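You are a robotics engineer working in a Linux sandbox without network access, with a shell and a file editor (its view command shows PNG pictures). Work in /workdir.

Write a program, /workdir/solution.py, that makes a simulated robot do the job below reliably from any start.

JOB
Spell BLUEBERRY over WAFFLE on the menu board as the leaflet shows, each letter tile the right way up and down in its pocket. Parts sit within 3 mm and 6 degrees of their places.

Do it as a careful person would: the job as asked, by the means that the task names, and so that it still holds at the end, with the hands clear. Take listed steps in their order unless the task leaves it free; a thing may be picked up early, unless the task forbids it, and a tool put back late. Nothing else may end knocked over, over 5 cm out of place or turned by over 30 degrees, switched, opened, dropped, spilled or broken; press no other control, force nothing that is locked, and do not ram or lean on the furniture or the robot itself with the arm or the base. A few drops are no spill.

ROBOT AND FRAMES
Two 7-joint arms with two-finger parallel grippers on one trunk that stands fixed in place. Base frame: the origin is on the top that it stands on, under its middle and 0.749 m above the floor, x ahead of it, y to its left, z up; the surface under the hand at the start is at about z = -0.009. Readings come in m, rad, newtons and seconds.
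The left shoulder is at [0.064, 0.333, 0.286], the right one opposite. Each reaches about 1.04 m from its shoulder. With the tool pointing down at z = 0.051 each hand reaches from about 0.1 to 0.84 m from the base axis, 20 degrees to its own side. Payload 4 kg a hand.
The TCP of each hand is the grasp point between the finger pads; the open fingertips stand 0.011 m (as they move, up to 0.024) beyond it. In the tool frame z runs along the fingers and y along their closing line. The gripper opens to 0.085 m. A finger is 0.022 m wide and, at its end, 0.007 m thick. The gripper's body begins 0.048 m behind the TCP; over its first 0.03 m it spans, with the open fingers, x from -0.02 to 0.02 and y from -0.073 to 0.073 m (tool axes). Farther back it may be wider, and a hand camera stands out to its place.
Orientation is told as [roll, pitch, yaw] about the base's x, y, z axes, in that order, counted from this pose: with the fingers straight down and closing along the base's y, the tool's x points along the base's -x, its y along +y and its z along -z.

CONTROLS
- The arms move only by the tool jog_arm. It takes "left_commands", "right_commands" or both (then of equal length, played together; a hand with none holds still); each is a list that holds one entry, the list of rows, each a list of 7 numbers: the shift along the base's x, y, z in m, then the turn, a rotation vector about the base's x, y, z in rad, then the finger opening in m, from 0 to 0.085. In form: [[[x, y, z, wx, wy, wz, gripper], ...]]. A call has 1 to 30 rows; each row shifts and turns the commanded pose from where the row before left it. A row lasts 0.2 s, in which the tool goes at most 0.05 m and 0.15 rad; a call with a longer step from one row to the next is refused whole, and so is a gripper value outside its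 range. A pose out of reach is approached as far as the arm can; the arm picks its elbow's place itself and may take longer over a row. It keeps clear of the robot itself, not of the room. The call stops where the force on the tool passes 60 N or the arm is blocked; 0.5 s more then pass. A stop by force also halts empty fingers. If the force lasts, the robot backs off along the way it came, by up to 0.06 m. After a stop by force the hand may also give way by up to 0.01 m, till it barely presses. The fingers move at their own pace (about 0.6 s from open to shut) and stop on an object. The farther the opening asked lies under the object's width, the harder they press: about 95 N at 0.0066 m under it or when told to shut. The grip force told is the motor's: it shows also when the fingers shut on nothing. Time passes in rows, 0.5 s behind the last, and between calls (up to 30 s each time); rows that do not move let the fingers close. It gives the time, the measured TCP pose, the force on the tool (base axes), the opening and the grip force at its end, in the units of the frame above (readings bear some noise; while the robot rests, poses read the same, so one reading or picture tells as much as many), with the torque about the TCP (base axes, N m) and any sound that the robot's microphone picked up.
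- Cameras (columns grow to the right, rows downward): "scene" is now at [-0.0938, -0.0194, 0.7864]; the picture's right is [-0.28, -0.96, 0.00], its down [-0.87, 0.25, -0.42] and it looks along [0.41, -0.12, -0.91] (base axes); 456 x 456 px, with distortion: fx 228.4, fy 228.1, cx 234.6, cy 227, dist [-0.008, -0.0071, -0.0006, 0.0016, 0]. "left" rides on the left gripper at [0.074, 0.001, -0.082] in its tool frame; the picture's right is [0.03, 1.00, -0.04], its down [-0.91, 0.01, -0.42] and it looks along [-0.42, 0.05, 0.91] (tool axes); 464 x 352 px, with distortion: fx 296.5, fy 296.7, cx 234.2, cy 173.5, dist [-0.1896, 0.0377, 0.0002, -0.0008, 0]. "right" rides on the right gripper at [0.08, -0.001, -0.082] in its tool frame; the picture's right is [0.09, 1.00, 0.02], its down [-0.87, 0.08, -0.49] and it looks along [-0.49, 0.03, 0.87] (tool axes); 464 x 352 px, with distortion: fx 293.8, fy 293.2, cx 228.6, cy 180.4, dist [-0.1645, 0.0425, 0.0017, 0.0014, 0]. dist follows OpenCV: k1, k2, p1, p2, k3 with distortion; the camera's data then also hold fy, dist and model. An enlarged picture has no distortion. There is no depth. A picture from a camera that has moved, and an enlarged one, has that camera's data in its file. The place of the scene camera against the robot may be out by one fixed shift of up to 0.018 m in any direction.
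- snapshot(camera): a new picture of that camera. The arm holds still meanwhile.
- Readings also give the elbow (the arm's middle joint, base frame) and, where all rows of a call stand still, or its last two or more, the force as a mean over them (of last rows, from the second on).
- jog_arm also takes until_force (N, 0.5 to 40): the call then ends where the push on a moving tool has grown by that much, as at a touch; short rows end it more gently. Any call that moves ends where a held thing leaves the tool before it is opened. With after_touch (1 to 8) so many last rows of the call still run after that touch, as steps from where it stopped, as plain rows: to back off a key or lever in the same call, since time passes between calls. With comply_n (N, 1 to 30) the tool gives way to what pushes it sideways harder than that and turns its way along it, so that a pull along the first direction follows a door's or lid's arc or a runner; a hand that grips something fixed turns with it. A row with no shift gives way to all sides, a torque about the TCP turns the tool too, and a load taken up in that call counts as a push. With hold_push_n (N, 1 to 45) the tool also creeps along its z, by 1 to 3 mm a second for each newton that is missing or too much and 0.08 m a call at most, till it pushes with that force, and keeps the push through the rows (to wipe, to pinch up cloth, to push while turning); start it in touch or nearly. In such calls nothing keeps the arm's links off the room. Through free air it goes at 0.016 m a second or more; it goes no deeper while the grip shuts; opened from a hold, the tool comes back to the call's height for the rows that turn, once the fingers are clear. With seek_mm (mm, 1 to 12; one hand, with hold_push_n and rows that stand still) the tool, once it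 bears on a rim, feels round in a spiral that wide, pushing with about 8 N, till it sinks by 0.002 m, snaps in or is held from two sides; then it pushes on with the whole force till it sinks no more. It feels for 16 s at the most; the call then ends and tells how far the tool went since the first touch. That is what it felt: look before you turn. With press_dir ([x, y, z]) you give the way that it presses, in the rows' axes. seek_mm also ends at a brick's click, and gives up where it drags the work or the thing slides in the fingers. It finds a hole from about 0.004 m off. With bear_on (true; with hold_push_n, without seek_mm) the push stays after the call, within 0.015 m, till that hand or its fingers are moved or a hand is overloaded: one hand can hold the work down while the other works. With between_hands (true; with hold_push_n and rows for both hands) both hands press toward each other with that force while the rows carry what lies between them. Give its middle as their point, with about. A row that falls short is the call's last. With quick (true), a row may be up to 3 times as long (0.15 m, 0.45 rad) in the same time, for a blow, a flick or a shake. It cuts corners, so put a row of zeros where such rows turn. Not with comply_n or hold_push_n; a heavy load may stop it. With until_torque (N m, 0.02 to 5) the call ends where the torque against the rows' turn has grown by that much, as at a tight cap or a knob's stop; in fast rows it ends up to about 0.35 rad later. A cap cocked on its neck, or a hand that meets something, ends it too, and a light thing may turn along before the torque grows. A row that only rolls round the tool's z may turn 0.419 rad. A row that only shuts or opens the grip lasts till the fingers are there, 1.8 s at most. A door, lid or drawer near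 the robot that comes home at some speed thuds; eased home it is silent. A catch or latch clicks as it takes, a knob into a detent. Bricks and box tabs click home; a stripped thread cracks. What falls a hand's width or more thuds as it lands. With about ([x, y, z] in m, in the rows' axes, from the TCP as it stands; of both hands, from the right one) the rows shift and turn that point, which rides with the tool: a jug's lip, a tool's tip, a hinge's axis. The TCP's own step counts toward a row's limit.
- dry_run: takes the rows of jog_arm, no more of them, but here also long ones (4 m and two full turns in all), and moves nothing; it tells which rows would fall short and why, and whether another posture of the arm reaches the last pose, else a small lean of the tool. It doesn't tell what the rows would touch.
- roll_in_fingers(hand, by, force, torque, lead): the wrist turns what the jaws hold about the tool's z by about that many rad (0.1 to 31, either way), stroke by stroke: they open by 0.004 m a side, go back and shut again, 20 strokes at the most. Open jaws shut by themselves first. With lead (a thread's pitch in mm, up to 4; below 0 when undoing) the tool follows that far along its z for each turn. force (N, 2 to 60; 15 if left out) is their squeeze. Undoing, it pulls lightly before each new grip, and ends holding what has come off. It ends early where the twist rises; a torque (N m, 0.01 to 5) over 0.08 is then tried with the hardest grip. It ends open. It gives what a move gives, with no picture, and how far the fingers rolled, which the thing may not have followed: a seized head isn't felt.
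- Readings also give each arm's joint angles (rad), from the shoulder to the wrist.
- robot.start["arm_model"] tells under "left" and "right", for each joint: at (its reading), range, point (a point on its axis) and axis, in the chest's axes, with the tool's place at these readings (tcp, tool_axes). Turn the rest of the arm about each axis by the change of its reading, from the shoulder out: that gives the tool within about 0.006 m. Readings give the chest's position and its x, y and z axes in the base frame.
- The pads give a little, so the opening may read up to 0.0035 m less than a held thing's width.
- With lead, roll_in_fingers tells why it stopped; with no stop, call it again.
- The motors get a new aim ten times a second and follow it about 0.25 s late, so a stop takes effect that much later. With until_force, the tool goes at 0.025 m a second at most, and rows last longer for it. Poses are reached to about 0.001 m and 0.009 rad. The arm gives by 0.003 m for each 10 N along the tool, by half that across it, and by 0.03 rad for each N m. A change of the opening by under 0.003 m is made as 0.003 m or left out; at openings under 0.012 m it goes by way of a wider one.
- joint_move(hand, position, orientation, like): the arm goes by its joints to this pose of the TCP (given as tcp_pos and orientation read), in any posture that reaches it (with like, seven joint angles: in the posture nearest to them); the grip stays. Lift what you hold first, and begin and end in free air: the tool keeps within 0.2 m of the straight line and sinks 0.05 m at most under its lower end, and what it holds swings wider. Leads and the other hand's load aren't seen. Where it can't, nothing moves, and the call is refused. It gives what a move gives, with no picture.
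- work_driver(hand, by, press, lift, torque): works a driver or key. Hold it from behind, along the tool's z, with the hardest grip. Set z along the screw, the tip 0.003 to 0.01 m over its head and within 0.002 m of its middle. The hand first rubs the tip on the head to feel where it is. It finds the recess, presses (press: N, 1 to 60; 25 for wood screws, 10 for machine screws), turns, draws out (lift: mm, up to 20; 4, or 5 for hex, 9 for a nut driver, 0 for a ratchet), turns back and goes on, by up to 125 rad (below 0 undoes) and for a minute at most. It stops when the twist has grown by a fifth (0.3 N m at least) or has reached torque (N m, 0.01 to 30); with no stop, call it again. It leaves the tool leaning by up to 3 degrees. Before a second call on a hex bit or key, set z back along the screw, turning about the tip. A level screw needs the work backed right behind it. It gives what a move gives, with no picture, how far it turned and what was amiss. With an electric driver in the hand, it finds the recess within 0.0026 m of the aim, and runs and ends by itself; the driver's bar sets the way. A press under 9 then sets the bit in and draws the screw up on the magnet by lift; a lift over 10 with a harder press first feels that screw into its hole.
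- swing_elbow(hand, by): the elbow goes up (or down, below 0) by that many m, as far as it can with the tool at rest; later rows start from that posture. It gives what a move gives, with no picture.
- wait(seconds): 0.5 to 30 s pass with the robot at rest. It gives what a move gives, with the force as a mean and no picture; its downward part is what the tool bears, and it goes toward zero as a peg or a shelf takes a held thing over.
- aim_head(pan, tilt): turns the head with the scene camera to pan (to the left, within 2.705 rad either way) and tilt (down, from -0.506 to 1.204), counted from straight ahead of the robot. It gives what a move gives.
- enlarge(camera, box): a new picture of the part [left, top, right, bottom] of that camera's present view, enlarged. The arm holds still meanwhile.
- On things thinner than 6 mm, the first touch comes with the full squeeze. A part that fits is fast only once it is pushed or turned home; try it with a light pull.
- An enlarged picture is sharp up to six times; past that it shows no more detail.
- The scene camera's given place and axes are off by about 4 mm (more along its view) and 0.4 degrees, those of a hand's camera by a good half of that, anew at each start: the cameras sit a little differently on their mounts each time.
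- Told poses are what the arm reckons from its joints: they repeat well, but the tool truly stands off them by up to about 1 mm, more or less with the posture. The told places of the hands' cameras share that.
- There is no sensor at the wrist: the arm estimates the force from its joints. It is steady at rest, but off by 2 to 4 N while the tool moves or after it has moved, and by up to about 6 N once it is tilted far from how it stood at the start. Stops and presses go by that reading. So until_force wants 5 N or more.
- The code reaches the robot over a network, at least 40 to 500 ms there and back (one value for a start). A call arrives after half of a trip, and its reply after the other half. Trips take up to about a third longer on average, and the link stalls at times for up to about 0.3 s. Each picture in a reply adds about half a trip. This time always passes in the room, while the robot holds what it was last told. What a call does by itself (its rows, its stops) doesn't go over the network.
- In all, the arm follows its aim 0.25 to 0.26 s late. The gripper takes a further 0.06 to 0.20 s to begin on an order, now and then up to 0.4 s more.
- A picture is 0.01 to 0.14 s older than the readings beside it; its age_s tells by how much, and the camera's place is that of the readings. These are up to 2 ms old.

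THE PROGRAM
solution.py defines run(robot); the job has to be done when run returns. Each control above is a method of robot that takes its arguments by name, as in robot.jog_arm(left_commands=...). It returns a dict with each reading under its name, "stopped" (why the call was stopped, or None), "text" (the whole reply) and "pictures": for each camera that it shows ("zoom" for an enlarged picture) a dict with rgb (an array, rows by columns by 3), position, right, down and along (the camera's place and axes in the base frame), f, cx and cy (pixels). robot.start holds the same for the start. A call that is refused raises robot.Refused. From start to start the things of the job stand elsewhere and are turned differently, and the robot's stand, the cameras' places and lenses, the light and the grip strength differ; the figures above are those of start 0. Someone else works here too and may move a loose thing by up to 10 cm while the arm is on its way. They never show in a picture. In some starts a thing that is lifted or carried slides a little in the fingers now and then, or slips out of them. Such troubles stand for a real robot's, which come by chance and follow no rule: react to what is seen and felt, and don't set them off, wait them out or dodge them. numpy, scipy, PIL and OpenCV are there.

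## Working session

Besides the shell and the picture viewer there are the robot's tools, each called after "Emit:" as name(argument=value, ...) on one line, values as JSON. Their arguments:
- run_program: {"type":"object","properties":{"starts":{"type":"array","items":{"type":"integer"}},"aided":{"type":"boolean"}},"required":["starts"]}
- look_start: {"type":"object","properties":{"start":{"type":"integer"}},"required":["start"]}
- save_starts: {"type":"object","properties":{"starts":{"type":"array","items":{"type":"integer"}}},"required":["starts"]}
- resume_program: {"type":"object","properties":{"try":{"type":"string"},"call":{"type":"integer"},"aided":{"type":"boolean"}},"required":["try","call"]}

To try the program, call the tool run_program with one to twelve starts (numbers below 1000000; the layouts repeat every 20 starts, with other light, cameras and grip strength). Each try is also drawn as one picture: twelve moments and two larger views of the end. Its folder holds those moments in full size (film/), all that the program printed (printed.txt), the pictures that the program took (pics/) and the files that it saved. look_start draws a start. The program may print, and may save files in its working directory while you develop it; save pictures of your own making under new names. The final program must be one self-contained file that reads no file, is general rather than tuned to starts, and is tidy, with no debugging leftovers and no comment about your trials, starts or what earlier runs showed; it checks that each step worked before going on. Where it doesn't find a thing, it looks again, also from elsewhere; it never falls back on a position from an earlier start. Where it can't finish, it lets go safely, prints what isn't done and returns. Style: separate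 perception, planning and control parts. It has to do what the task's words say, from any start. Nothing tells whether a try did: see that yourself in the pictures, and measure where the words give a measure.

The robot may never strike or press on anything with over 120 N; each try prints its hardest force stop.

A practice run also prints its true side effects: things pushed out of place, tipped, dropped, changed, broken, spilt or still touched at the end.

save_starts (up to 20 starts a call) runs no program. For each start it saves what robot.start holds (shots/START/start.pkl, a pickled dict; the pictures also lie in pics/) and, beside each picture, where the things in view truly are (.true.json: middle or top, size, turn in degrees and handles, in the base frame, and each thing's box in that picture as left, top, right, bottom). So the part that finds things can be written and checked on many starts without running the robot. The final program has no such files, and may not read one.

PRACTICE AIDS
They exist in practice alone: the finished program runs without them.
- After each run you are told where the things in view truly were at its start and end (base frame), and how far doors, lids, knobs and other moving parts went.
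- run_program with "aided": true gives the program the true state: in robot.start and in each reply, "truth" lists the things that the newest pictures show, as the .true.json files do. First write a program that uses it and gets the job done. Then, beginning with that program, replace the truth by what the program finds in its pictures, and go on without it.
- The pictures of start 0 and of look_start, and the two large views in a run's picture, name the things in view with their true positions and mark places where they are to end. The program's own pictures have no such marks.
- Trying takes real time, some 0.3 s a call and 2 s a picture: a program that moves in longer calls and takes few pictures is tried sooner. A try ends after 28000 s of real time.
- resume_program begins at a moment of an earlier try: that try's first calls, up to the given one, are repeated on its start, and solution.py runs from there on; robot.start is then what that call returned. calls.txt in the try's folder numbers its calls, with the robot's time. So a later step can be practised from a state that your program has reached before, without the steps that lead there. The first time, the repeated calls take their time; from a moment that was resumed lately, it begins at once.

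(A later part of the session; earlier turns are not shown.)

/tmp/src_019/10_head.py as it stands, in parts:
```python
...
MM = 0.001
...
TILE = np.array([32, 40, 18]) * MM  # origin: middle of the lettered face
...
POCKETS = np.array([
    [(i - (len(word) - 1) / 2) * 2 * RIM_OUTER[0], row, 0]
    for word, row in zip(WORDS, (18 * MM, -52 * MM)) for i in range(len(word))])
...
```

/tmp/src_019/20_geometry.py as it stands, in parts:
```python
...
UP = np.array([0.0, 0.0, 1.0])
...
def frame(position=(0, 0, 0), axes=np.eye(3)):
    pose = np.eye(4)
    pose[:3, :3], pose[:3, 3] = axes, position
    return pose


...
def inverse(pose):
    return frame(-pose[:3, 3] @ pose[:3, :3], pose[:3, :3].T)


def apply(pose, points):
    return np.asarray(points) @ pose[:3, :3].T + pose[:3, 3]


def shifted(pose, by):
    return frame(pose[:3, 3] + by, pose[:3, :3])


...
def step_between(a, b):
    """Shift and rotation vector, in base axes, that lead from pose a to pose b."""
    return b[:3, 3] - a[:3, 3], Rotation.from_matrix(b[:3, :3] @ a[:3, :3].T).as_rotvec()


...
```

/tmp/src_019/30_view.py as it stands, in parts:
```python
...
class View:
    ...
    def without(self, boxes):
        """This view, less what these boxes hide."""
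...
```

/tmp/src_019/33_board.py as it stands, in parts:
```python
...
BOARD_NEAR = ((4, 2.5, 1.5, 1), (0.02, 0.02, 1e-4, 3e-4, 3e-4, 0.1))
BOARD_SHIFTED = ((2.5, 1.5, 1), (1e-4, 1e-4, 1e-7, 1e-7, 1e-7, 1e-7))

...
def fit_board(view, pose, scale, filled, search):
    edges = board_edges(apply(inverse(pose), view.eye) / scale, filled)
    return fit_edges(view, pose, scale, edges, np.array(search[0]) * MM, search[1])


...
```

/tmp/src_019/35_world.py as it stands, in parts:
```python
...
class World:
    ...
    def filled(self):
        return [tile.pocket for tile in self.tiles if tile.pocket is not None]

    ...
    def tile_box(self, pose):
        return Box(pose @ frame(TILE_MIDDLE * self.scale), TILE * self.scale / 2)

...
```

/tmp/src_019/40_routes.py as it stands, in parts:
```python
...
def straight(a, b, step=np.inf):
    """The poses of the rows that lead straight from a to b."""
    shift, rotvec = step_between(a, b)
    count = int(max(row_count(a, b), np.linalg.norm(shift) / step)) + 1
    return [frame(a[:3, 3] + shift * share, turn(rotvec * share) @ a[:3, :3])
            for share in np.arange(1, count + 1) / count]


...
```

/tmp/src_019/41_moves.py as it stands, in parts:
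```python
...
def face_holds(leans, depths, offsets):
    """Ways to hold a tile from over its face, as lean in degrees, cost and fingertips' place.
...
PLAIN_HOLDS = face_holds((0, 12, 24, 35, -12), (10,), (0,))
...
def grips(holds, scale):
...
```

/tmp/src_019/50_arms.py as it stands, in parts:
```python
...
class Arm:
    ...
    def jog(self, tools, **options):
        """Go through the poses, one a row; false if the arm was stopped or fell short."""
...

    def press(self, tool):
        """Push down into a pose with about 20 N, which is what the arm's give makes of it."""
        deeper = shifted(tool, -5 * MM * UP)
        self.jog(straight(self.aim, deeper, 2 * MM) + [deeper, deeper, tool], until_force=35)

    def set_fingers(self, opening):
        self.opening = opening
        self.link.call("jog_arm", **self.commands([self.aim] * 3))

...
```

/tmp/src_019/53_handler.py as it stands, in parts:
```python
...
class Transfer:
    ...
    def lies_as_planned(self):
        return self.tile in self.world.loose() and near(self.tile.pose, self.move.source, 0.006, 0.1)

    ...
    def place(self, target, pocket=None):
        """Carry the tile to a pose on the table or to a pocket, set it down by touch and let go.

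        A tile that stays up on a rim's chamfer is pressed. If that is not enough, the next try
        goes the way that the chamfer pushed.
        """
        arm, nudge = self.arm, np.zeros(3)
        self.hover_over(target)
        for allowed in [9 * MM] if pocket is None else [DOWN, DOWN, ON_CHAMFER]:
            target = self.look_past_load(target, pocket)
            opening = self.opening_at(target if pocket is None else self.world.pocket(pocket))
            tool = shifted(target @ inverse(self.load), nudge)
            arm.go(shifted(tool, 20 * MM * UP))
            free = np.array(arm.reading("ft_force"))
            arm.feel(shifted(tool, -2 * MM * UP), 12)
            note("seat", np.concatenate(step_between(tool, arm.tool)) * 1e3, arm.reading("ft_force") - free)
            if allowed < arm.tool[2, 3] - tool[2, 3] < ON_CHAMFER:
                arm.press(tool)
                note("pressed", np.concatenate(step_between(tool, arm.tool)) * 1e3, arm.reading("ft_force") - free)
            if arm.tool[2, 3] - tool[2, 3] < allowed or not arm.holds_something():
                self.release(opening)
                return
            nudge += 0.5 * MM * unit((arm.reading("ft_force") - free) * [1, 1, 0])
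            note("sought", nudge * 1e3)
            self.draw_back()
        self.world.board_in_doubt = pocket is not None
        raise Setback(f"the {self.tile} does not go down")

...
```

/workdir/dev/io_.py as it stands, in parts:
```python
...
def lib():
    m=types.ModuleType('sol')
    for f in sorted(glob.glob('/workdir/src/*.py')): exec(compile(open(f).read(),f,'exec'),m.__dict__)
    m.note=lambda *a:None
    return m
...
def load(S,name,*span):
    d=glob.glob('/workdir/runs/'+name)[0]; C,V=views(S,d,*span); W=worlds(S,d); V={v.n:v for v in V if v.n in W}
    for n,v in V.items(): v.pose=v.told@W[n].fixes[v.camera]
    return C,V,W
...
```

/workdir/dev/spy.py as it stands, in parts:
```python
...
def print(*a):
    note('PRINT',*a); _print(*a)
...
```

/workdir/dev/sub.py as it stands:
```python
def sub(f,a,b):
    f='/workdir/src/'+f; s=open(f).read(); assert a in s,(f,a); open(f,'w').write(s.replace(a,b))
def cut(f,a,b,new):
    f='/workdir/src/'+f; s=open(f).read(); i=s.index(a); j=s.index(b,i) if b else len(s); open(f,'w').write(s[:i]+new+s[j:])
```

View /workdir/my/a.png

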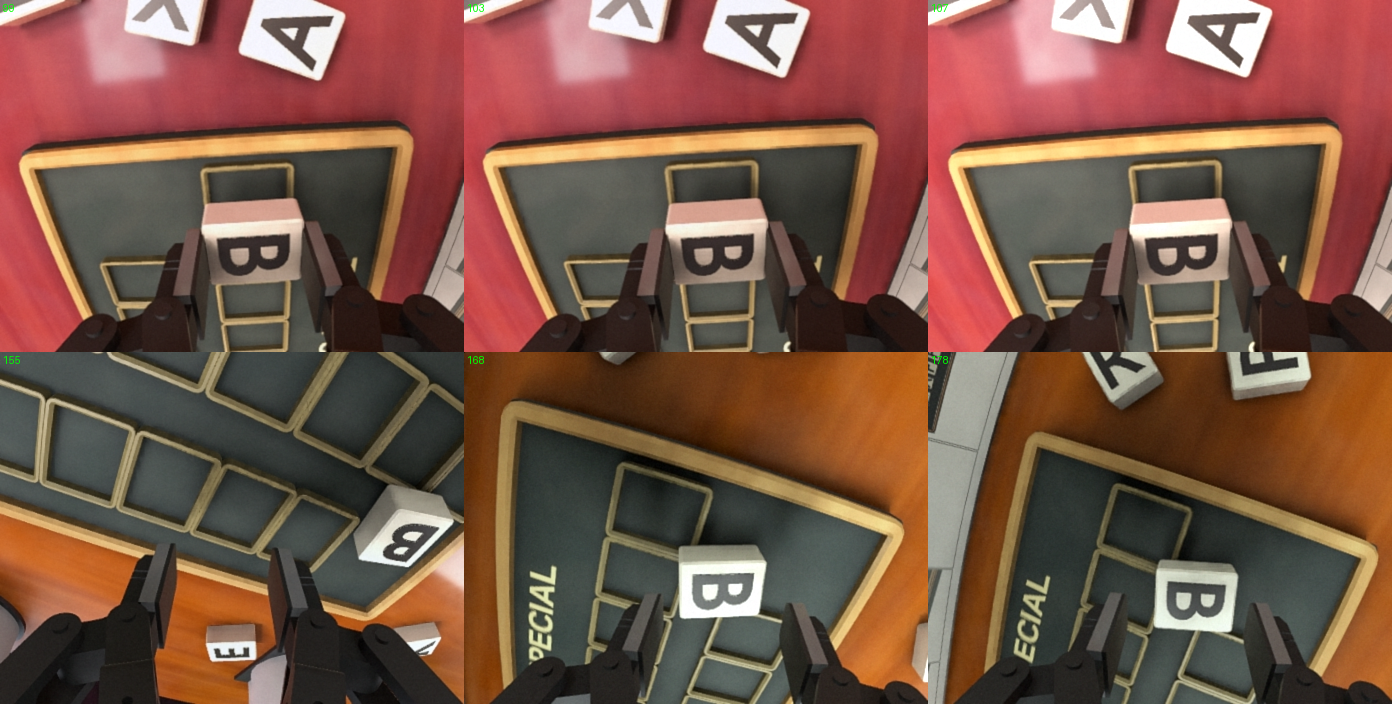

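```bash
cd /workdir && cat dev/io_.py | head -50; cat > /tmp/t.py <<'EOF'
import sys; sys.path.insert(0,'/workdir/dev')
from io_ import *
S=lib()
C,V,W=load(S,'019_start148',95,140)
for n in (99,103,107,134):
    if n not in V: print(n,'no',list(V)); continue
    v,w=V[n],W[n]
    r=v.r; T=S.frame(r['left_tcp_pos'],S.Rotation.from_euler('xyz',r['left_orientation']).as_matrix()@S.TOOL_DOWN)
    g=[g for g in S.grips(S.PLAIN_HOLDS[:1],w.scale) if g.quarter==(2 if n==134 else 0)][0]
    v=v.without([w.tile_box(T@S.inverse(g.tool))])
    for name,se in (('near',S.BOARD_NEAR),('shift',S.BOARD_SHIFTED),('shift4',((4,2.5,1.5,1),S.BOARD_SHIFTED[1])),('shift4b',((4,2.5,1.5,1),(1e-3,1e-3,1e-7,1e-7,1e-7,1e-7)))):
        f=S.fit_board(v,w.board.pose,w.scale,[],se)
        p=(S.POCKETS[0]+S.TILE[2]*S.UP)*w.scale
        print(n,name,f.met.sum(),len(f.met),((S.apply(f.pose,p)-S.apply(w.board.pose,p))*1e3).round(2),(S.step_between(w.board.pose,f.pose)[1]*1e3).round(1))
EOF
python3 /tmp/t.py; grep -h -B1 -A2 "held match" runs/019*/log.txt | grep "board fit" | awk '{print $4}' | sort -n | head -30 | tr '\n' ' '
```

```text
import pickle,cv2,numpy as np,glob,types
np.set_printoptions(suppress=True,linewidth=200,precision=4)
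def calls(d,lo=0,hi=1e9):
    f=open(d+'/calls.pkl','rb'); out=[]
    while True:
        try: c=pickle.load(f)
        except (EOFError,pickle.UnpicklingError): return out
        if not lo<=c[0]<=hi: c[3]['pictures']={}
        for p in c[3]['pictures'].values(): p['rgb']=cv2.imdecode(p['rgb'],1)
        out.append(c)
def lib():
    m=types.ModuleType('sol')
    for f in sorted(glob.glob('/workdir/src/*.py')): exec(compile(open(f).read(),f,'exec'),m.__dict__)
    m.note=lambda *a:None
    return m
def views(S,d,*span):
    """(call number, View) for all pictures of a run, with the robot masked"""
    C=calls(d,*span); st=C[0][3]; ch={h:S.Chain(st['arm_model'][h],S.frame(st['chest position'],np.array(st['chest axes']).T)) for h in S.SIDES}; last=st; out=[]
    for n,name,k,r in C:
        if 'left_tcp_pos' in r: last=r
        for c,p in r['pictures'].items():
            c=k.get('camera',c); B=[]
            for h in S.SIDES:
                T=S.frame(last[h+'_tcp_pos'],S.Rotation.from_euler('xyz',last[h+'_orientation']).as_matrix()@S.TOOL_DOWN)
                B+=[S.placed(T,S.hand_balls(last[h+'_grip_width'])),ch[h].link_balls(ch[h].posture(np.array(last[h+'_joint angles'])))]
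                if h!=c: B.append(S.placed(T,S.WRIST_BALLS))
            v=S.View(c,p,np.eye(4),np.concatenate(B)); v.n=n; v.r=last; out.append(v)
    return C,out
def worlds(S,d):
    f=open(d+'/world.pkl','rb'); out={}
    while True:
        try: n,x=pickle.load(f)
        except EOFError: return out
        w=S.World(); w.fixes,w.table,w.scale,w.doubt=x['fixes'],x['table'],x['scale'],x['doubt']; w.places=list(x['places'])
        w.bare=np.unpackbits(x['bare'])[:w.bare.size].reshape(w.bare.shape)>0
        if x['board'] is not None: w.board=S.Thing(x['board'])
        if x['leaflet'] is not None: w.leaflet=S.Convex(x['leaflet'])
        for l,p,k,px in x['tiles']: t=S.Thing(p,l); t.pocket=k; t.pixel=px; w.tiles.append(t)
        out[n]=w
def load(S,name,*span):
    d=glob.glob('/workdir/runs/'+name)[0]; C,V=views(S,d,*span); W=worlds(S,d); V={v.n:v for v in V if v.n in W}
    for n,v in V.items(): v.pose=v.told@W[n].fixes[v.camera]
    return C,V,W
def planner(S,C,W,n):
    st=C[0][3]; ch={h:S.Chain(st['arm_model'][h],S.frame(st['chest position'],np.array(st['chest axes']).T)) for h in S.SIDES}
    r=[c[3] for c in C if c[0]<=n and 'left_tcp_pos' in c[3]][-1]; w=W[min(k for k in W if k>=n)]
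    return S.Planner(w,ch),{h:ch[h].posture(np.array(r[h+'_joint angles'])) for h in S.SIDES}
99 near 121 122 [-0.34  2.77  0.2 ] [-0.1  0.2 -0.9]
99 shift 77 119 [-0.74  0.1   0.  ] [0. 0. 0.]
99 shift4 77 119 [-0.74  0.13  0.  ] [ 0.  0. -0.]
99 shift4b 119 122 [-0.44  2.66  0.  ] [-0.  0. -0.]
103 near 124 124 [-0.37  2.9   0.15] [-0.2  0.2 -1.3]
103 shift 78 120 [-0.79  0.1   0.  ] [-0.  0. -0.]
103 shift4 79 121 [-0.79  0.11  0.  ] [-0.  0. -0.]
103 shift4b 124 124 [-0.47  2.85  0.  ] [-0.  0. -0.]
107 near 125 125 [-0.49  2.6   0.15] [-0.2  0.1 -1.4]
107 shift 80 122 [-0.89  0.12  0.  ] [-0.  0. -0.]
107 shift4 80 122 [-0.87  0.19 -0.  ] [-0.  0. -0.]
107 shift4b 125 125 [-0.6   2.55  0.  ] [-0.  0. -0.]
134 near 193 204 [-0.12 -1.26 -0.2 ] [-0.1  0.2 -3.2]
134 shift 192 204 [-0.28 -1.09 -0.  ] [-0.  0. -0.]
134 shift4 191 204 [-0.28 -1.09 -0.  ] [-0.  0. -0.]
134 shift4b 193 204 [-0.3  -1.31 -0.  ] [-0.  0. -0.]
0 0 27 29 30 33 33 34 36 39 39 41 43 43 59 73 74 77 77 77 80 81 82 83 94 94 98 115 116 118 
```

```bash
cd /workdir && cat > /tmp/t.py <<'EOF'
import sys,os; sys.path.insert(0,'/workdir/dev')
from io_ import *
S=lib()
for d in sorted(glob.glob('runs/019*')+glob.glob('runs/013*')):
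    L=open(d+'/log.txt').read().split('\n'); todo=[]
    for i,l in enumerate(L):
        a=l.split()
        if not a: continue
        if a[0][0]=='#': n=int(a[0][1:])
        elif a[1]=='MOVE': mv=a; first=True
        elif a[1]=='held' and first:
            first=False
            if 'board fit' in L[i+1] and int(L[i+1].split()[3])<150: todo.append((n,mv,[x for x in L[i:i+14] if 'seat' in x][:1]))
    for n,mv,seat in todo:
        C,V,W=load(S,os.path.basename(d),n,n); v,w=V[n],W[n]; h=mv[4]; r=v.r
        T=S.frame(r[h+'_tcp_pos'],S.Rotation.from_euler('xyz',r[h+'_orientation']).as_matrix()@S.TOOL_DOWN)
        g=[g for g in S.grips(S.face_holds((int(mv[6]),),(10,),(0,)),w.scale) if g.quarter==int(mv[5])][0]
        v=v.without([w.tile_box(T@S.inverse(g.tool))]); o=[]
        for se in (S.BOARD_NEAR,S.BOARD_SHIFTED,((4,2.5,1.5,1),(1e-3,1e-3,1e-7,1e-7,1e-7,1e-7))):
            f=S.fit_board(v,w.board.pose,w.scale,w.filled(),se)
            p=(S.POCKETS[int(mv[2])]+S.TILE[2]*S.UP)*w.scale
            o.append('%d/%d %s'%(f.met.sum(),len(f.met),((S.apply(f.pose,p)-S.apply(w.board.pose,p))*1e3).round(1)[:2].tolist()))
        print(d[-3:],n,*mv[2:7],'|',' | '.join(o),seat[0].split()[4] if seat else '')
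EOF
time python3 /tmp/t.py
```

```text
120 93 0 B right 0 0 | 73/73 [0.3, 0.3] | 73/73 [0.2, 0.3] | 73/73 [0.3, 0.4] -0.2
120 244 7 R left 2 24 | 114/138 [-0.2, 0.3] | 113/138 [-0.1, 0.3] | 113/138 [-0.2, 0.3] 0.0
120 259 8 Y left 2 12 | 61/84 [-0.2, -0.4] | 60/84 [-0.2, -0.2] | 60/84 [-0.2, -0.2] -0.6
126 409 8 Y right 2 35 | 19/19 [1.4, 1.9] | 17/18 [0.2, -0.1] | 19/19 [1.2, 1.9] -1.4
126 450 9 W right 0 0 | 117/125 [0.7, 0.4] | 117/125 [0.6, 0.5] | 117/125 [0.7, 0.6] -1.3
127 417 13 L left 0 0 | 133/142 [-0.5, 0.3] | 108/142 [-0.7, 0.4] | 108/142 [-0.8, 0.5] -1.3
129 93 0 B right 0 0 | 107/107 [1.4, 0.8] | 104/104 [1.2, 0.8] | 106/106 [1.3, 0.9] 2.8
130 227 8 Y right 2 24 | 54/88 [0.3, -0.1] | 48/85 [-0.1, 0.1] | 48/85 [-0.1, 0.1] -0.8
131 338 13 L right 0 0 | 139/142 [-0.4, 0.2] | 131/144 [-0.4, 0.2] | 121/144 [-0.5, 0.2] -1.1
132 87 0 B right 0 0 | 114/114 [1.7, 2.1] | 14/108 [0.1, 0.0] | 115/115 [1.7, 2.1] 2.7
132 283 8 Y right 2 0 | 76/79 [1.1, -2.1] | 28/80 [0.5, 0.1] | 75/79 [1.1, -1.9] -2.1
133 110 0 B left 0 0 | 138/152 [0.7, -0.7] | 139/153 [0.5, -0.4] | 139/152 [0.5, -0.4] -0.5
133 266 8 Y right 2 0 | 99/100 [-0.6, -1.5] | 90/101 [-0.5, -1.0] | 95/100 [-0.6, -1.3] 1.7
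136 102 0 B right 0 0 | 114/114 [-0.4, 1.3] | 113/113 [-0.3, 1.2] | 114/114 [-0.4, 1.5] -0.4
136 117 1 L right 0 35 | 75/77 [0.3, -0.9] | 75/77 [0.3, -0.7] | 75/77 [0.3, -0.9] 2.5
136 260 8 Y right 2 0 | 73/75 [-0.1, -2.0] | 59/73 [-0.0, -1.1] | 75/75 [-0.0, -1.7] -1.4
140 275 7 R left 2 24 | 106/120 [-0.1, 0.6] | 88/116 [-0.1, 0.6] | 87/116 [-0.1, 0.7] 2.5
140 295 8 Y left 2 12 | 29/46 [-0.1, 0.2] | 31/46 [-0.1, 0.3] | 32/46 [-0.1, 0.3] 2.9
141 102 0 B left 0 0 | 76/76 [0.1, 1.1] | 69/74 [0.1, 0.9] | 76/76 [0.1, 1.1] -0.4
141 372 14 E left 0 0 | 137/140 [0.0, -0.6] | 130/142 [-0.2, -0.3] | 132/142 [-0.2, -0.4] 0.1
142 484 14 E left 2 35 | 153/163 [-0.1, 0.2] | 149/164 [-0.3, 0.2] | 149/163 [-0.3, 0.2] -0.7
143 88 0 B right 0 0 | 79/80 [0.8, 1.2] | 77/79 [0.6, 1.0] | 79/79 [0.7, 1.3] 2.6
143 231 7 R right 2 12 | 138/161 [0.1, 1.0] | 132/163 [0.2, 0.6] | 130/163 [0.2, 0.7] 1.7
144 252 8 Y left 2 0 | 55/67 [1.2, -0.4] | 40/70 [0.3, -0.2] | 52/68 [1.3, -0.3] -1.9
144 377 13 L left 2 0 | 133/164 [-0.5, -2.2] | 126/164 [-0.5, -2.2] | 133/164 [-0.6, -2.3] -2.1
145 93 0 B right 0 0 | 140/150 [0.9, 1.2] | 139/152 [0.7, 1.1] | 141/151 [0.7, 1.3] 0.2
145 323 8 Y left 2 12 | 35/44 [-0.3, 0.0] | 34/45 [0.1, 0.2] | 32/45 [0.0, 0.4] 3.3
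146 261 8 Y right 2 35 | 0/1 [0.0, 0.0] | 0/1 [0.0, 0.0] | 0/1 [0.0, 0.0] -1.0
146 326 9 W right 0 12 | 136/151 [0.2, 0.7] | 120/149 [0.0, 0.9] | 118/149 [-0.1, 1.0] 1.5
146 412 14 E left 2 12 | 116/129 [0.2, -0.7] | 114/129 [0.1, -0.7] | 115/129 [0.1, -0.8] -1.1
147 88 0 B right 0 0 | 124/125 [-0.6, 1.3] | 120/126 [-0.6, 1.4] | 124/124 [-0.6, 1.6] 2.8
147 374 14 E right 0 12 | 119/132 [0.7, -1.0] | 118/130 [0.4, -0.7] | 118/130 [0.5, -0.8] 2.7
148 99 0 B left 0 0 | 121/122 [-0.3, 2.8] | 77/119 [-0.7, 0.1] | 119/122 [-0.4, 2.7] 5.8
149 94 0 B right 0 0 | 71/71 [0.7, 2.1] | 41/66 [0.9, 0.1] | 72/72 [0.7, 2.2] -0.8
real	0m2.793s
user	0m2.490s
sys	0m0.324s
```

```bash
cd /workdir && cat > /tmp/e.py <<'EOF'
import sys; sys.path.insert(0,'/workdir/dev')
from sub import *
sub('33_board.py','BOARD_SHIFTED = ((2.5, 1.5, 1), (1e-4, 1e-4,','BOARD_SHIFTED = ((4, 2.5, 1.5, 1), (1e-3, 1e-3,')
sub('53_handler.py','self.move.source, 0.006, 0.1)','self.move.source, 0.01, 0.25)')
cut('50_arms.py','    def press(self, tool):','    def set_fingers','''    def press(self, tool, force):
        """Push slowly down into a pose, with about this much more force at most, and ease off."""
        self.jog(straight(self.aim, shifted(tool, -7 * MM * UP), 0.7 * MM) + [tool], until_force=force)

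''')
sub('53_handler.py','arm.press(tool)','arm.press(tool, 18)')
EOF
python3 /tmp/e.py; ./build.sh
```

```text
2215 solution.py
```

Emit:
run_program(starts=[150,151,152,153,154,155,156,157,158,159])

```text
start 150: the program ran to its end; ended at 950 s after 386 calls; force stops 0; side effects: none; picture: runs/020_start150/film.png
truly, at the start (base frame, m): menu board middle [0.348, -0.055, 0.004], turned -94.0 degrees; letter b tile middle [0.399, 0.24, 0.002], turned 12.0 degrees; letter l tile middle [0.268, 0.265, 0.002], turned -82.0 degrees; letter u tile middle [0.22, 0.225, 0.002], turned 48.0 degrees; letter e tile middle [0.22, -0.433, 0.002], turned 62.0 degrees; letter b tile middle [0.409, -0.469, 0.002], turned -149.0 degrees; letter e tile middle [0.322, -0.387, 0.002], turned -117.0 degrees; letter r tile middle [0.378, -0.279, 0.002], turned -94.0 degrees; letter r tile middle [0.298, 0.329, 0.002], turned 85.0 degrees; letter y tile middle [0.198, 0.323, 0.002], turned 180.0 degrees; letter w tile middle [0.133, -0.253, 0.002], turned -103.0 degrees; letter a tile middle [0.308, 0.382, 0.002], turned -175.0 degrees; letter f tile middle [0.343, 0.19, 0.002], turned 120.0 degrees; letter f tile middle [0.45, 0.171, 0.002], turned 72.0 degrees; letter l tile middle [0.511, -0.438, 0.002], turned -14.0 degrees; letter e tile middle [0.47, -0.332, 0.002], turned 71.0 degrees
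truly, at the end (base frame, m): menu board middle [0.348, -0.055, 0.004], turned -94.0 degrees; letter b tile middle [0.366, -0.056, 0.017], turned -94.0 degrees; letter l tile middle [0.294, -0.109, 0.017], turned -94.0 degrees; letter u tile middle [0.371, 0.021, 0.017], turned -94.0 degrees; letter e tile middle [0.291, -0.147, 0.017], turned -93.0 degrees; letter b tile middle [0.375, 0.097, 0.017], turned -94.0 degrees; letter e tile middle [0.363, -0.094, 0.017], turned -93.0 degrees; letter r tile middle [0.361, -0.132, 0.017], turned -94.0 degrees; letter r tile middle [0.359, -0.171, 0.017], turned -94.0 degrees; letter y tile middle [0.357, -0.209, 0.017], turned -94.0 degrees; letter w tile middle [0.304, 0.044, 0.017], turned -93.0 degrees; letter a tile middle [0.301, 0.005, 0.017], turned -94.0 degrees; letter f tile middle [0.299, -0.033, 0.017], turned -93.0 degrees; letter f tile middle [0.296, -0.071, 0.017], turned -93.0 degrees; letter l tile middle [0.373, 0.058, 0.017], turned -94.0 degrees; letter e tile middle [0.368, -0.018, 0.017], turned -93.0 degrees
Done: the board reads BLUEBERRY over WAFFLE.

start 151: the program ran to its end; ended at 732 s after 351 calls; force stops 0; side effects: none; picture: runs/020_start151/film.png
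truly, at the start (base frame, m): menu board middle [0.351, -0.078, 0.007], turned -91.0 degrees; letter b tile middle [0.284, 0.258, 0.005], turned -135.0 degrees; letter l tile middle [0.207, -0.263, 0.005], turned 96.0 degrees; letter u tile middle [0.364, -0.332, 0.005], turned -120.0 degrees; letter e tile middle [0.29, -0.374, 0.005], turned 123.0 degrees; letter b tile middle [0.46, -0.408, 0.005], turned 146.0 degrees; letter e tile middle [0.322, 0.158, 0.005], turned 123.0 degrees; letter r tile middle [0.257, -0.459, 0.005], turned 180.0 degrees; letter r tile middle [0.126, 0.208, 0.005], turned -62.0 degrees; letter y tile middle [0.269, 0.197, 0.005], turned -19.0 degrees; letter w tile middle [0.506, -0.524, 0.005], turned -139.0 degrees; letter a tile middle [0.416, -0.367, 0.005], turned 167.0 degrees; letter f tile middle [0.198, 0.216, 0.005], turned 6.0 degrees; letter f tile middle [0.276, 0.388, 0.005], turned -94.0 degrees; letter l tile middle [0.108, 0.104, 0.005], turned -139.0 degrees; letter e tile middle [0.501, 0.167, 0.005], turned -53.0 degrees
truly, at the end (base frame, m): menu board middle [0.351, -0.076, 0.007], turned -91.0 degrees; letter b tile middle [0.369, -0.076, 0.02], turned -91.0 degrees; letter l tile middle [0.371, 0.039, 0.02], turned -91.0 degrees; letter u tile middle [0.371, 0.001, 0.02], turned -91.0 degrees; letter e tile middle [0.298, -0.171, 0.02], turned -91.0 degrees; letter b tile middle [0.372, 0.077, 0.02], turned -91.0 degrees; letter e tile middle [0.37, -0.038, 0.02], turned -91.0 degrees; letter r tile middle [0.367, -0.192, 0.02], turned -91.0 degrees; letter r tile middle [0.367, -0.153, 0.02], turned -91.0 degrees; letter y tile middle [0.365, -0.23, 0.02], turned -91.0 degrees; letter w tile middle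 [0.302, 0.021, 0.02], turned -91.0 degrees; letter a tile middle [0.301, -0.017, 0.02], turned -91.0 degrees; letter f tile middle [0.301, -0.055, 0.02], turned -92.0 degrees; letter f tile middle [0.3, -0.094, 0.02], turned -91.0 degrees; letter l tile middle [0.299, -0.132, 0.02], turned -91.0 degrees; letter e tile middle [0.368, -0.115, 0.02], turned -91.0 degrees
Done: the board reads BLUEBERRY over WAFFLE.

start 152: the program ran to its end; ended at 886 s after 460 calls; force stops 0; side effects: none; picture: runs/020_start152/film.png
truly, at the start (base frame, m): menu board middle [0.297, -0.083, 0.002], turned -76.0 degrees; letter b tile middle [0.541, -0.439, 0.0], turned 170.0 degrees; letter l tile middle [0.313, 0.267, 0.0], turned 96.0 degrees; letter u tile middle [0.574, -0.305, 0.0], turned -46.0 degrees; letter e tile middle [0.506, 0.237, 0.0], turned -101.0 degrees; letter b tile middle [0.277, 0.342, 0.0], turned -142.0 degrees; letter e tile middle [0.321, -0.505, 0.0], turned -160.0 degrees; letter r tile middle [0.28, 0.144, 0.0], turned -91.0 degrees; letter r tile middle [0.251, -0.487, 0.0], turned -55.0 degrees; letter y tile middle [0.385, -0.43, 0.0], turned 3.0 degrees; letter w tile middle [0.363, 0.214, 0.0], turned 95.0 degrees; letter a tile middle [0.203, 0.339, 0.0], turned 62.0 degrees; letter f tile middle [0.099, 0.082, 0.0], turned -137.0 degrees; letter f tile middle [0.395, -0.368, 0.0], turned 22.0 degrees; letter l tile middle [0.151, -0.345, 0.0], turned -92.0 degrees; letter e tile middle [0.123, 0.251, 0.0], turned 5.0 degrees
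truly, at the end (base frame, m): menu board middle [0.297, -0.083, 0.002], turned -76.0 degrees; letter b tile middle [0.277, 0.067, 0.014], turned -76.0 degrees; letter l tile middle [0.286, 0.03, 0.014], turned -76.0 degrees; letter u tile middle [0.296, -0.006, 0.014], turned -76.0 degrees; letter e tile middle [0.323, -0.115, 0.014], turned -75.0 degrees; letter b tile middle [0.314, -0.078, 0.014], turned -76.0 degrees; letter e tile middle [0.305, -0.042, 0.014], turned -76.0 degrees; letter r tile middle [0.333, -0.152, 0.014], turned -76.0 degrees; letter r tile middle [0.342, -0.187, 0.014], turned -75.0 degrees; letter y tile middle [0.351, -0.224, 0.014], turned -75.0 degrees; letter w tile middle [0.226, -0.005, 0.014], turned -75.0 degrees; letter a tile middle [0.235, -0.041, 0.014], turned -76.0 degrees; letter f tile middle [0.244, -0.077, 0.014], turned -76.0 degrees; letter f tile middle [0.253, -0.114, 0.014], turned -76.0 degrees; letter l tile middle [0.263, -0.15, 0.014], turned -75.0 degrees; letter e tile middle [0.272, -0.187, 0.014], turned -76.0 degrees
Setback: the fingers have no room beside the E.
Setback: the left hand lost its tile.
Setback: the R does not show where it was.
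Done: the board reads BLUEBERRY over WAFFLE.

start 153: the program ran to its end; ended at 786 s after 414 calls; force stops 0; side effects: none; picture: runs/020_start153/film.png
truly, at the start (base frame, m): menu board middle [0.372, -0.103, 0.01], turned -94.0 degrees; letter l tile middle [0.383, -0.321, 0.008], turned 81.0 degrees; letter u tile middle [0.344, 0.218, 0.008], turned 149.0 degrees; letter e tile middle [0.088, -0.238, 0.008], turned -16.0 degrees; letter b tile middle [0.492, 0.232, 0.008], turned 96.0 degrees; letter e tile middle [0.312, -0.506, 0.008], turned 130.0 degrees; letter r tile middle [0.402, 0.125, 0.008], turned -72.0 degrees; letter r tile middle [0.263, 0.267, 0.008], turned -48.0 degrees; letter y tile middle [0.302, 0.133, 0.008], turned 45.0 degrees; letter w tile middle [0.224, 0.199, 0.008], turned -114.0 degrees; letter a tile middle [0.489, 0.159, 0.008], turned -73.0 degrees; letter f tile middle [0.298, -0.396, 0.008], turned -95.0 degrees; letter f tile middle [0.522, -0.421, 0.008], turned 144.0 degrees; letter l tile middle [0.418, 0.357, 0.008], turned -94.0 degrees; letter e tile middle [0.392, -0.45, 0.008], turned -15.0 degrees; orange flavor ring middle [0.331, -0.568, 0.006], turned -74.0 degrees
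truly, at the end (base frame, m): menu board middle [0.372, -0.103, 0.01], turned -94.0 degrees; letter b tile middle [0.389, -0.103, 0.022], turned -94.0 degrees; letter l tile middle [0.319, -0.155, 0.022], turned -94.0 degrees; letter u tile middle [0.394, -0.029, 0.022], turned -94.0 degrees; letter e tile middle [0.317, -0.192, 0.022], turned -94.0 degrees; letter b tile middle [0.398, 0.045, 0.022], turned -93.0 degrees; letter e tile middle [0.387, -0.14, 0.022], turned -94.0 degrees; letter r tile middle [0.385, -0.178, 0.022], turned -94.0 degrees; letter r tile middle [0.382, -0.215, 0.022], turned -94.0 degrees; letter y tile middle [0.38, -0.252, 0.022], turned -94.0 degrees; letter w tile middle [0.328, -0.006, 0.022], turned -94.0 degrees; letter a tile middle [0.326, -0.043, 0.022], turned -94.0 degrees; letter f tile middle [0.324, -0.081, 0.022], turned -94.0 degrees; letter f tile middle [0.322, -0.118, 0.022], turned -94.0 degrees; letter l tile middle [0.396, 0.007, 0.022], turned -94.0 degrees; letter e tile middle [0.392, -0.066, 0.022], turned -93.0 degrees
Done: the board reads BLUEBERRY over WAFFLE.

start 154: the program ran to its end; ended at 925 s after 432 calls; force stops 0; side effects: none; picture: runs/020_start154/film.png
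truly, at the start (base frame, m): menu board middle [0.311, 0.337, 0.004], turned -86.0 degrees; letter b tile middle [0.244, 0.632, 0.002], turned 79.0 degrees; letter l tile middle [0.103, 0.599, 0.002], turned -149.0 degrees; letter u tile middle [0.481, 0.038, 0.002], turned -160.0 degrees; letter e tile middle [0.323, 0.829, 0.002], turned -140.0 degrees; letter b tile middle [0.311, 0.618, 0.002], turned 133.0 degrees; letter e tile middle [0.083, 0.224, 0.002], turned -146.0 degrees; letter r tile middle [0.295, 0.692, 0.002], turned 18.0 degrees; letter r tile middle [0.464, -0.045, 0.002], turned 123.0 degrees; letter y tile middle [0.453, 0.618, 0.002], turned -13.0 degrees; letter w tile middle [0.258, -0.059, 0.002], turned -11.0 degrees; letter a tile middle [0.117, 0.49, 0.002], turned -29.0 degrees; letter f tile middle [0.288, 0.0, 0.002], turned -99.0 degrees; letter f tile middle [0.063, 0.111, 0.002], turned -101.0 degrees; letter l tile middle [0.383, 0.64, 0.002], turned 134.0 degrees; letter e tile middle [0.38, 0.084, 0.002], turned -47.0 degrees
truly, at the end (base frame, m): menu board middle [0.311, 0.337, 0.004], turned -86.0 degrees; letter b tile middle [0.329, 0.338, 0.017], turned -86.0 degrees; letter l tile middle [0.262, 0.275, 0.017], turned -86.0 degrees; letter u tile middle [0.324, 0.417, 0.017], turned -86.0 degrees; letter e tile middle [0.332, 0.299, 0.017], turned -86.0 degrees; letter b tile middle [0.319, 0.496, 0.017], turned -86.0 degrees; letter e tile middle [0.265, 0.235, 0.017], turned -86.0 degrees; letter r tile middle [0.336, 0.22, 0.017], turned -87.0 degrees; letter r tile middle [0.334, 0.26, 0.017], turned -86.0 degrees; letter y tile middle [0.339, 0.181, 0.017], turned -86.0 degrees; letter w tile middle [0.252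, 0.433, 0.017], turned -86.0 degrees; letter a tile middle [0.254, 0.393, 0.017], turned -87.0 degrees; letter f tile middle [0.26, 0.314, 0.017], turned -87.0 degrees; letter f tile middle [0.257, 0.354, 0.017], turned -86.0 degrees; letter l tile middle [0.321, 0.456, 0.017], turned -86.0 degrees; letter e tile middle [0.327, 0.377, 0.017], turned -86.0 degrees
Setback: the fingers did not close on the L.
Done: the board reads BLUEBERRY over WAFFLE.

start 155: the program ran to its end; ended at 1238 s after 518 calls; force stops 0; side effects: none; picture: runs/020_start155/film.png
truly, at the start (base frame, m): menu board middle [0.293, 0.231, 0.006], turned -87.0 degrees; letter b tile middle [0.243, 0.521, 0.004], turned -9.0 degrees; letter l tile middle [0.16, -0.154, 0.004], turned 156.0 degrees; letter e tile middle [0.011, 0.439, 0.004], turned -166.0 degrees; letter b tile middle [0.38, -0.193, 0.004], turned 76.0 degrees; letter e tile middle [0.23, 0.599, 0.004], turned 127.0 degrees; letter r tile middle [0.393, -0.107, 0.004], turned 19.0 degrees; letter y tile middle [0.303, -0.162, 0.004], turned 171.0 degrees; letter w tile middle [0.339, 0.567, 0.004], turned -173.0 degrees; letter a tile middle [0.337, 0.487, 0.004], turned 122.0 degrees; letter f tile middle [0.195, -0.027, 0.004], turned 60.0 degrees; letter l tile middle [0.519, -0.002, 0.004], turned 25.0 degrees; letter e tile middle [0.432, -0.037, 0.004], turned -160.0 degrees; letter p tile middle [0.301, -0.045, 0.004], turned -105.0 degrees; letter k tile middle [0.249, -0.107, 0.004], turned -19.0 degrees; leaflet middle [0.543, 0.272, 0.129], turned -89.0 degrees
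truly, at the end (base frame, m): menu board middle [0.293, 0.231, 0.006], turned -87.0 degrees; letter b tile middle [0.312, 0.231, 0.021], turned -87.0 degrees; letter l tile middle [0.24, 0.165, 0.021], turned -87.0 degrees; letter u tile middle [0.308, 0.316, 0.021], turned -87.0 degrees; letter e tile middle [0.242, 0.123, 0.021], turned -87.0 degrees; letter b tile middle [0.303, 0.399, 0.021], turned -87.0 degrees; letter e tile middle [0.314, 0.189, 0.021], turned -87.0 degrees; letter r tile middle [0.316, 0.147, 0.021], turned -87.0 degrees; letter r tile middle [0.319, 0.106, 0.021], turned -87.0 degrees; letter y tile middle [0.321, 0.063, 0.021], turned -87.0 degrees; letter w tile middle [0.231, 0.333, 0.021], turned -87.0 degrees; letter a tile middle [0.233, 0.291, 0.021], turned -87.0 degrees; letter f tile middle [0.236, 0.249, 0.021], turned -87.0 degrees; letter f tile middle [0.238, 0.207, 0.021], turned -87.0 degrees; letter l tile middle [0.305, 0.358, 0.021], turned -87.0 degrees; letter e tile middle [0.31, 0.274, 0.021], turned -87.0 degrees
Setback: the hand finds no way for the W.
Done: the board reads BLUEBERRY over WAFFLE.

start 156: the program ran to its end; ended at 923 s after 468 calls; force stops 0; side effects: none; picture: runs/020_start156/film.png
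truly, at the start (base frame, m): menu board middle [0.328, -0.041, 0.01], turned -93.0 degrees; letter b tile middle [0.491, -0.469, 0.008], turned 136.0 degrees; letter u tile middle [0.437, 0.195, 0.008], turned 53.0 degrees; letter e tile middle [0.205, 0.254, 0.008], turned -110.0 degrees; letter b tile middle [0.298, -0.433, 0.008], turned 159.0 degrees; letter e tile middle [0.362, -0.396, 0.008], turned -45.0 degrees; letter r tile middle [0.351, 0.212, 0.008], turned -146.0 degrees; letter r tile middle [0.508, -0.371, 0.008], turned -108.0 degrees; letter y tile middle [0.38, -0.32, 0.008], turned -23.0 degrees; letter w tile middle [0.203, 0.42, 0.008], turned 149.0 degrees; letter a tile middle [0.438, 0.26, 0.008], turned -91.0 degrees; letter f tile middle [0.113, -0.19, 0.008], turned 177.0 degrees; letter f tile middle [0.327, 0.294, 0.008], turned 60.0 degrees; letter l tile middle [0.141, 0.272, 0.008], turned 1.0 degrees; letter e tile middle [0.121, 0.198, 0.008], turned 140.0 degrees; leaflet middle [0.567, -0.081, 0.135], turned -94.0 degrees
truly, at the end (base frame, m): menu board middle [0.328, -0.042, 0.01], turned -93.0 degrees; letter b tile middle [0.355, 0.123, 0.024], turned -93.0 degrees; letter l tile middle [0.269, -0.101, 0.024], turned -93.0 degrees; letter u tile middle [0.351, 0.04, 0.024], turned -93.0 degrees; letter e tile middle [0.349, -0.001, 0.024], turned -93.0 degrees; letter b tile middle [0.347, -0.042, 0.024], turned -93.0 degrees; letter e tile middle [0.345, -0.083, 0.024], turned -93.0 degrees; letter r tile middle [0.341, -0.166, 0.024], turned -93.0 degrees; letter r tile middle [0.342, -0.125, 0.024], turned -93.0 degrees; letter y tile middle [0.339, -0.208, 0.024], turned -93.0 degrees; letter w tile middle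 [0.278, 0.065, 0.024], turned -93.0 degrees; letter a tile middle [0.276, 0.023, 0.024], turned -93.0 degrees; letter f tile middle [0.274, -0.018, 0.024], turned -93.0 degrees; letter f tile middle [0.272, -0.06, 0.024], turned -93.0 degrees; letter l tile middle [0.353, 0.081, 0.024], turned -92.0 degrees; letter e tile middle [0.267, -0.142, 0.024], turned -93.0 degrees
Setback: the L does not go down.
Done: the board reads BLUEBERRY over WAFFLE.

start 157: the program ran to its end; ended at 923 s after 402 calls; force stops 0; side effects: none; picture: runs/020_start157/film.png
truly, at the start (base frame, m): menu board middle [0.335, -0.155, 0.007], turned -93.0 degrees; letter b tile middle [0.327, 0.121, 0.004], turned 150.0 degrees; letter l tile middle [0.362, -0.446, 0.004], turned -110.0 degrees; letter u tile middle [0.296, -0.457, 0.004], turned 24.0 degrees; letter e tile middle [0.118, -0.264, 0.004], turned -85.0 degrees; letter b tile middle [0.414, -0.459, 0.004], turned 162.0 degrees; letter e tile middle [0.452, 0.119, 0.004], turned -69.0 degrees; letter r tile middle [0.367, 0.357, 0.004], turned 85.0 degrees; letter y tile middle [0.395, 0.085, 0.004], turned -167.0 degrees; letter w tile middle [0.328, 0.212, 0.004], turned 81.0 degrees; letter a tile middle [0.296, 0.373, 0.004], turned -124.0 degrees; letter f tile middle [0.307, -0.554, 0.004], turned -117.0 degrees; letter f tile middle [0.202, 0.242, 0.004], turned 173.0 degrees; letter l tile middle [0.512, -0.438, 0.004], turned 156.0 degrees; letter e tile middle [0.271, 0.103, 0.004], turned -169.0 degrees; leaflet middle [0.57, -0.169, 0.137], turned -91.0 degrees
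truly, at the end (base frame, m): menu board middle [0.335, -0.155, 0.007], turned -93.0 degrees; letter b tile middle [0.354, -0.156, 0.02], turned -93.0 degrees; letter l tile middle [0.361, -0.034, 0.02], turned -93.0 degrees; letter u tile middle [0.358, -0.075, 0.02], turned -93.0 degrees; letter e tile middle [0.276, -0.252, 0.02], turned -94.0 degrees; letter b tile middle [0.363, 0.006, 0.02], turned -93.0 degrees; letter e tile middle [0.356, -0.116, 0.02], turned -93.0 degrees; letter r tile middle [0.347, -0.276, 0.02], turned -93.0 degrees; letter r tile middle [0.35, -0.236, 0.02], turned -93.0 degrees; letter y tile middle [0.345, -0.317, 0.02], turned -94.0 degrees; letter w tile middle [0.287, -0.051, 0.02], turned -93.0 degrees; letter a tile middle [0.285, -0.091, 0.02], turned -94.0 degrees; letter f tile middle [0.281, -0.171, 0.02], turned -93.0 degrees; letter f tile middle [0.283, -0.132, 0.02], turned -93.0 degrees; letter l tile middle [0.279, -0.212, 0.02], turned -93.0 degrees; letter e tile middle [0.352, -0.196, 0.02], turned -93.0 degrees
Done: the board reads BLUEBERRY over WAFFLE.

start 158: the program ran to its end; ended at 1091 s after 539 calls; force stops 0; side effects: none; picture: runs/020_start158/film.png
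truly, at the start (base frame, m): menu board middle [0.275, -0.15, 0.002], turned -91.0 degrees; letter b tile middle [0.302, -0.551, 0.0], turned -45.0 degrees; letter l tile middle [0.122, -0.013, 0.0], turned 105.0 degrees; letter u tile middle [0.496, -0.49, 0.0], turned 55.0 degrees; letter e tile middle [0.217, 0.118, 0.0], turned 47.0 degrees; letter b tile middle [0.359, -0.395, 0.0], turned 158.0 degrees; letter e tile middle [0.092, 0.235, 0.0], turned -168.0 degrees; letter r tile middle [0.366, 0.092, 0.0], turned 34.0 degrees; letter r tile middle [0.069, -0.563, 0.0], turned -26.0 degrees; letter y tile middle [0.423, -0.39, 0.0], turned 153.0 degrees; letter w tile middle [0.371, 0.163, 0.0], turned -107.0 degrees; letter f tile middle [0.273, 0.302, 0.0], turned 14.0 degrees; letter f tile middle [0.243, 0.166, 0.0], turned -123.0 degrees; letter l tile middle [0.33, -0.478, 0.0], turned -180.0 degrees; letter e tile middle [0.302, 0.091, 0.0], turned -175.0 degrees; leaflet middle [0.527, -0.11, 0.119], turned -89.0 degrees
truly, at the end (base frame, m): menu board middle [0.275, -0.15, 0.002], turned -91.0 degrees; letter b tile middle [0.293, -0.15, 0.015], turned -91.0 degrees; letter l tile middle [0.221, -0.208, 0.015], turned -91.0 degrees; letter u tile middle [0.294, -0.072, 0.015], turned -92.0 degrees; letter e tile middle [0.294, -0.111, 0.015], turned -91.0 degrees; letter b tile middle [0.296, 0.006, 0.015], turned -91.0 degrees; letter e tile middle [0.221, -0.247, 0.015], turned -91.0 degrees; letter r tile middle [0.291, -0.229, 0.015], turned -91.0 degrees; letter r tile middle [0.29, -0.267, 0.015], turned -90.0 degrees; letter y tile middle [0.29, -0.306, 0.015], turned -91.0 degrees; letter w tile middle [0.225, -0.051, 0.015],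 turned -91.0 degrees; letter a tile middle [0.224, -0.09, 0.015], turned -91.0 degrees; letter f tile middle [0.223, -0.129, 0.015], turned -91.0 degrees; letter f tile middle [0.223, -0.168, 0.015], turned -91.0 degrees; letter l tile middle [0.296, -0.033, 0.015], turned -91.0 degrees; letter e tile middle [0.292, -0.189, 0.015], turned -91.0 degrees
Setback: the fingers did not close on the B.
Setback: the fingers have no room beside the L.
Setback: the left hand was held up.
Done: the board reads BLUEBERRY over WAFFLE.

start 159: the program ran to its end; ended at 1242 s after 609 calls; force stops 0; side effects: none; picture: runs/020_start159/film.png
truly, at the start (base frame, m): menu board middle [0.222, -0.165, 0.01], turned -84.0 degrees; letter b tile middle [0.332, 0.083, 0.008], turned 44.0 degrees; letter l tile middle [0.263, -0.555, 0.008], turned 107.0 degrees; letter u tile middle [0.123, 0.051, 0.008], turned -59.0 degrees; letter e tile middle [0.392, -0.562, 0.008], turned 35.0 degrees; letter b tile middle [0.441, 0.14, 0.008], turned 1.0 degrees; letter e tile middle [0.38, 0.221, 0.008], turned -137.0 degrees; letter r tile middle [0.172, 0.168, 0.008], turned 92.0 degrees; letter r tile middle [0.332, -0.494, 0.008], turned 94.0 degrees; letter y tile middle [0.411, -0.473, 0.008], turned -156.0 degrees; letter w tile middle [0.518, -0.557, 0.008], turned -102.0 degrees; letter a tile middle [0.252, 0.134, 0.008], turned 120.0 degrees; letter f tile middle [0.219, 0.25, 0.008], turned 100.0 degrees; letter l tile middle [0.385, 0.161, 0.008], turned 79.0 degrees; letter e tile middle [0.353, -0.367, 0.008], turned -157.0 degrees; orange flavor ring middle [0.358, -0.615, 0.005], turned -65.0 degrees
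truly, at the end (base frame, m): menu board middle [0.222, -0.165, 0.01], turned -84.0 degrees; letter b tile middle [0.239, -0.164, 0.022], turned -84.0 degrees; letter l tile middle [0.18, -0.226, 0.022], turned -84.0 degrees; letter u tile middle [0.231, -0.09, 0.022], turned -84.0 degrees; letter e tile middle [0.243, -0.2, 0.022], turned -84.0 degrees; letter b tile middle [0.223, -0.017, 0.022], turned -84.0 degrees; letter e tile middle [0.235, -0.127, 0.022], turned -84.0 degrees; letter r tile middle [0.252, -0.274, 0.022], turned -84.0 degrees; letter r tile middle [0.247, -0.237, 0.022], turned -84.0 degrees; letter y tile middle [0.256, -0.311, 0.022], turned -84.0 degrees; letter w tile middle [0.164, -0.079, 0.022], turned -84.0 degrees; letter a tile middle [0.167, -0.115, 0.022], turned -84.0 degrees; letter f tile middle [0.172, -0.152, 0.022], turned -84.0 degrees; letter f tile middle [0.175, -0.189, 0.022], turned -84.0 degrees; letter l tile middle [0.228, -0.054, 0.022], turned -84.0 degrees; letter e tile middle [0.184, -0.262, 0.022], turned -83.0 degrees
Done: the board reads BLUEBERRY over WAFFLE.
```

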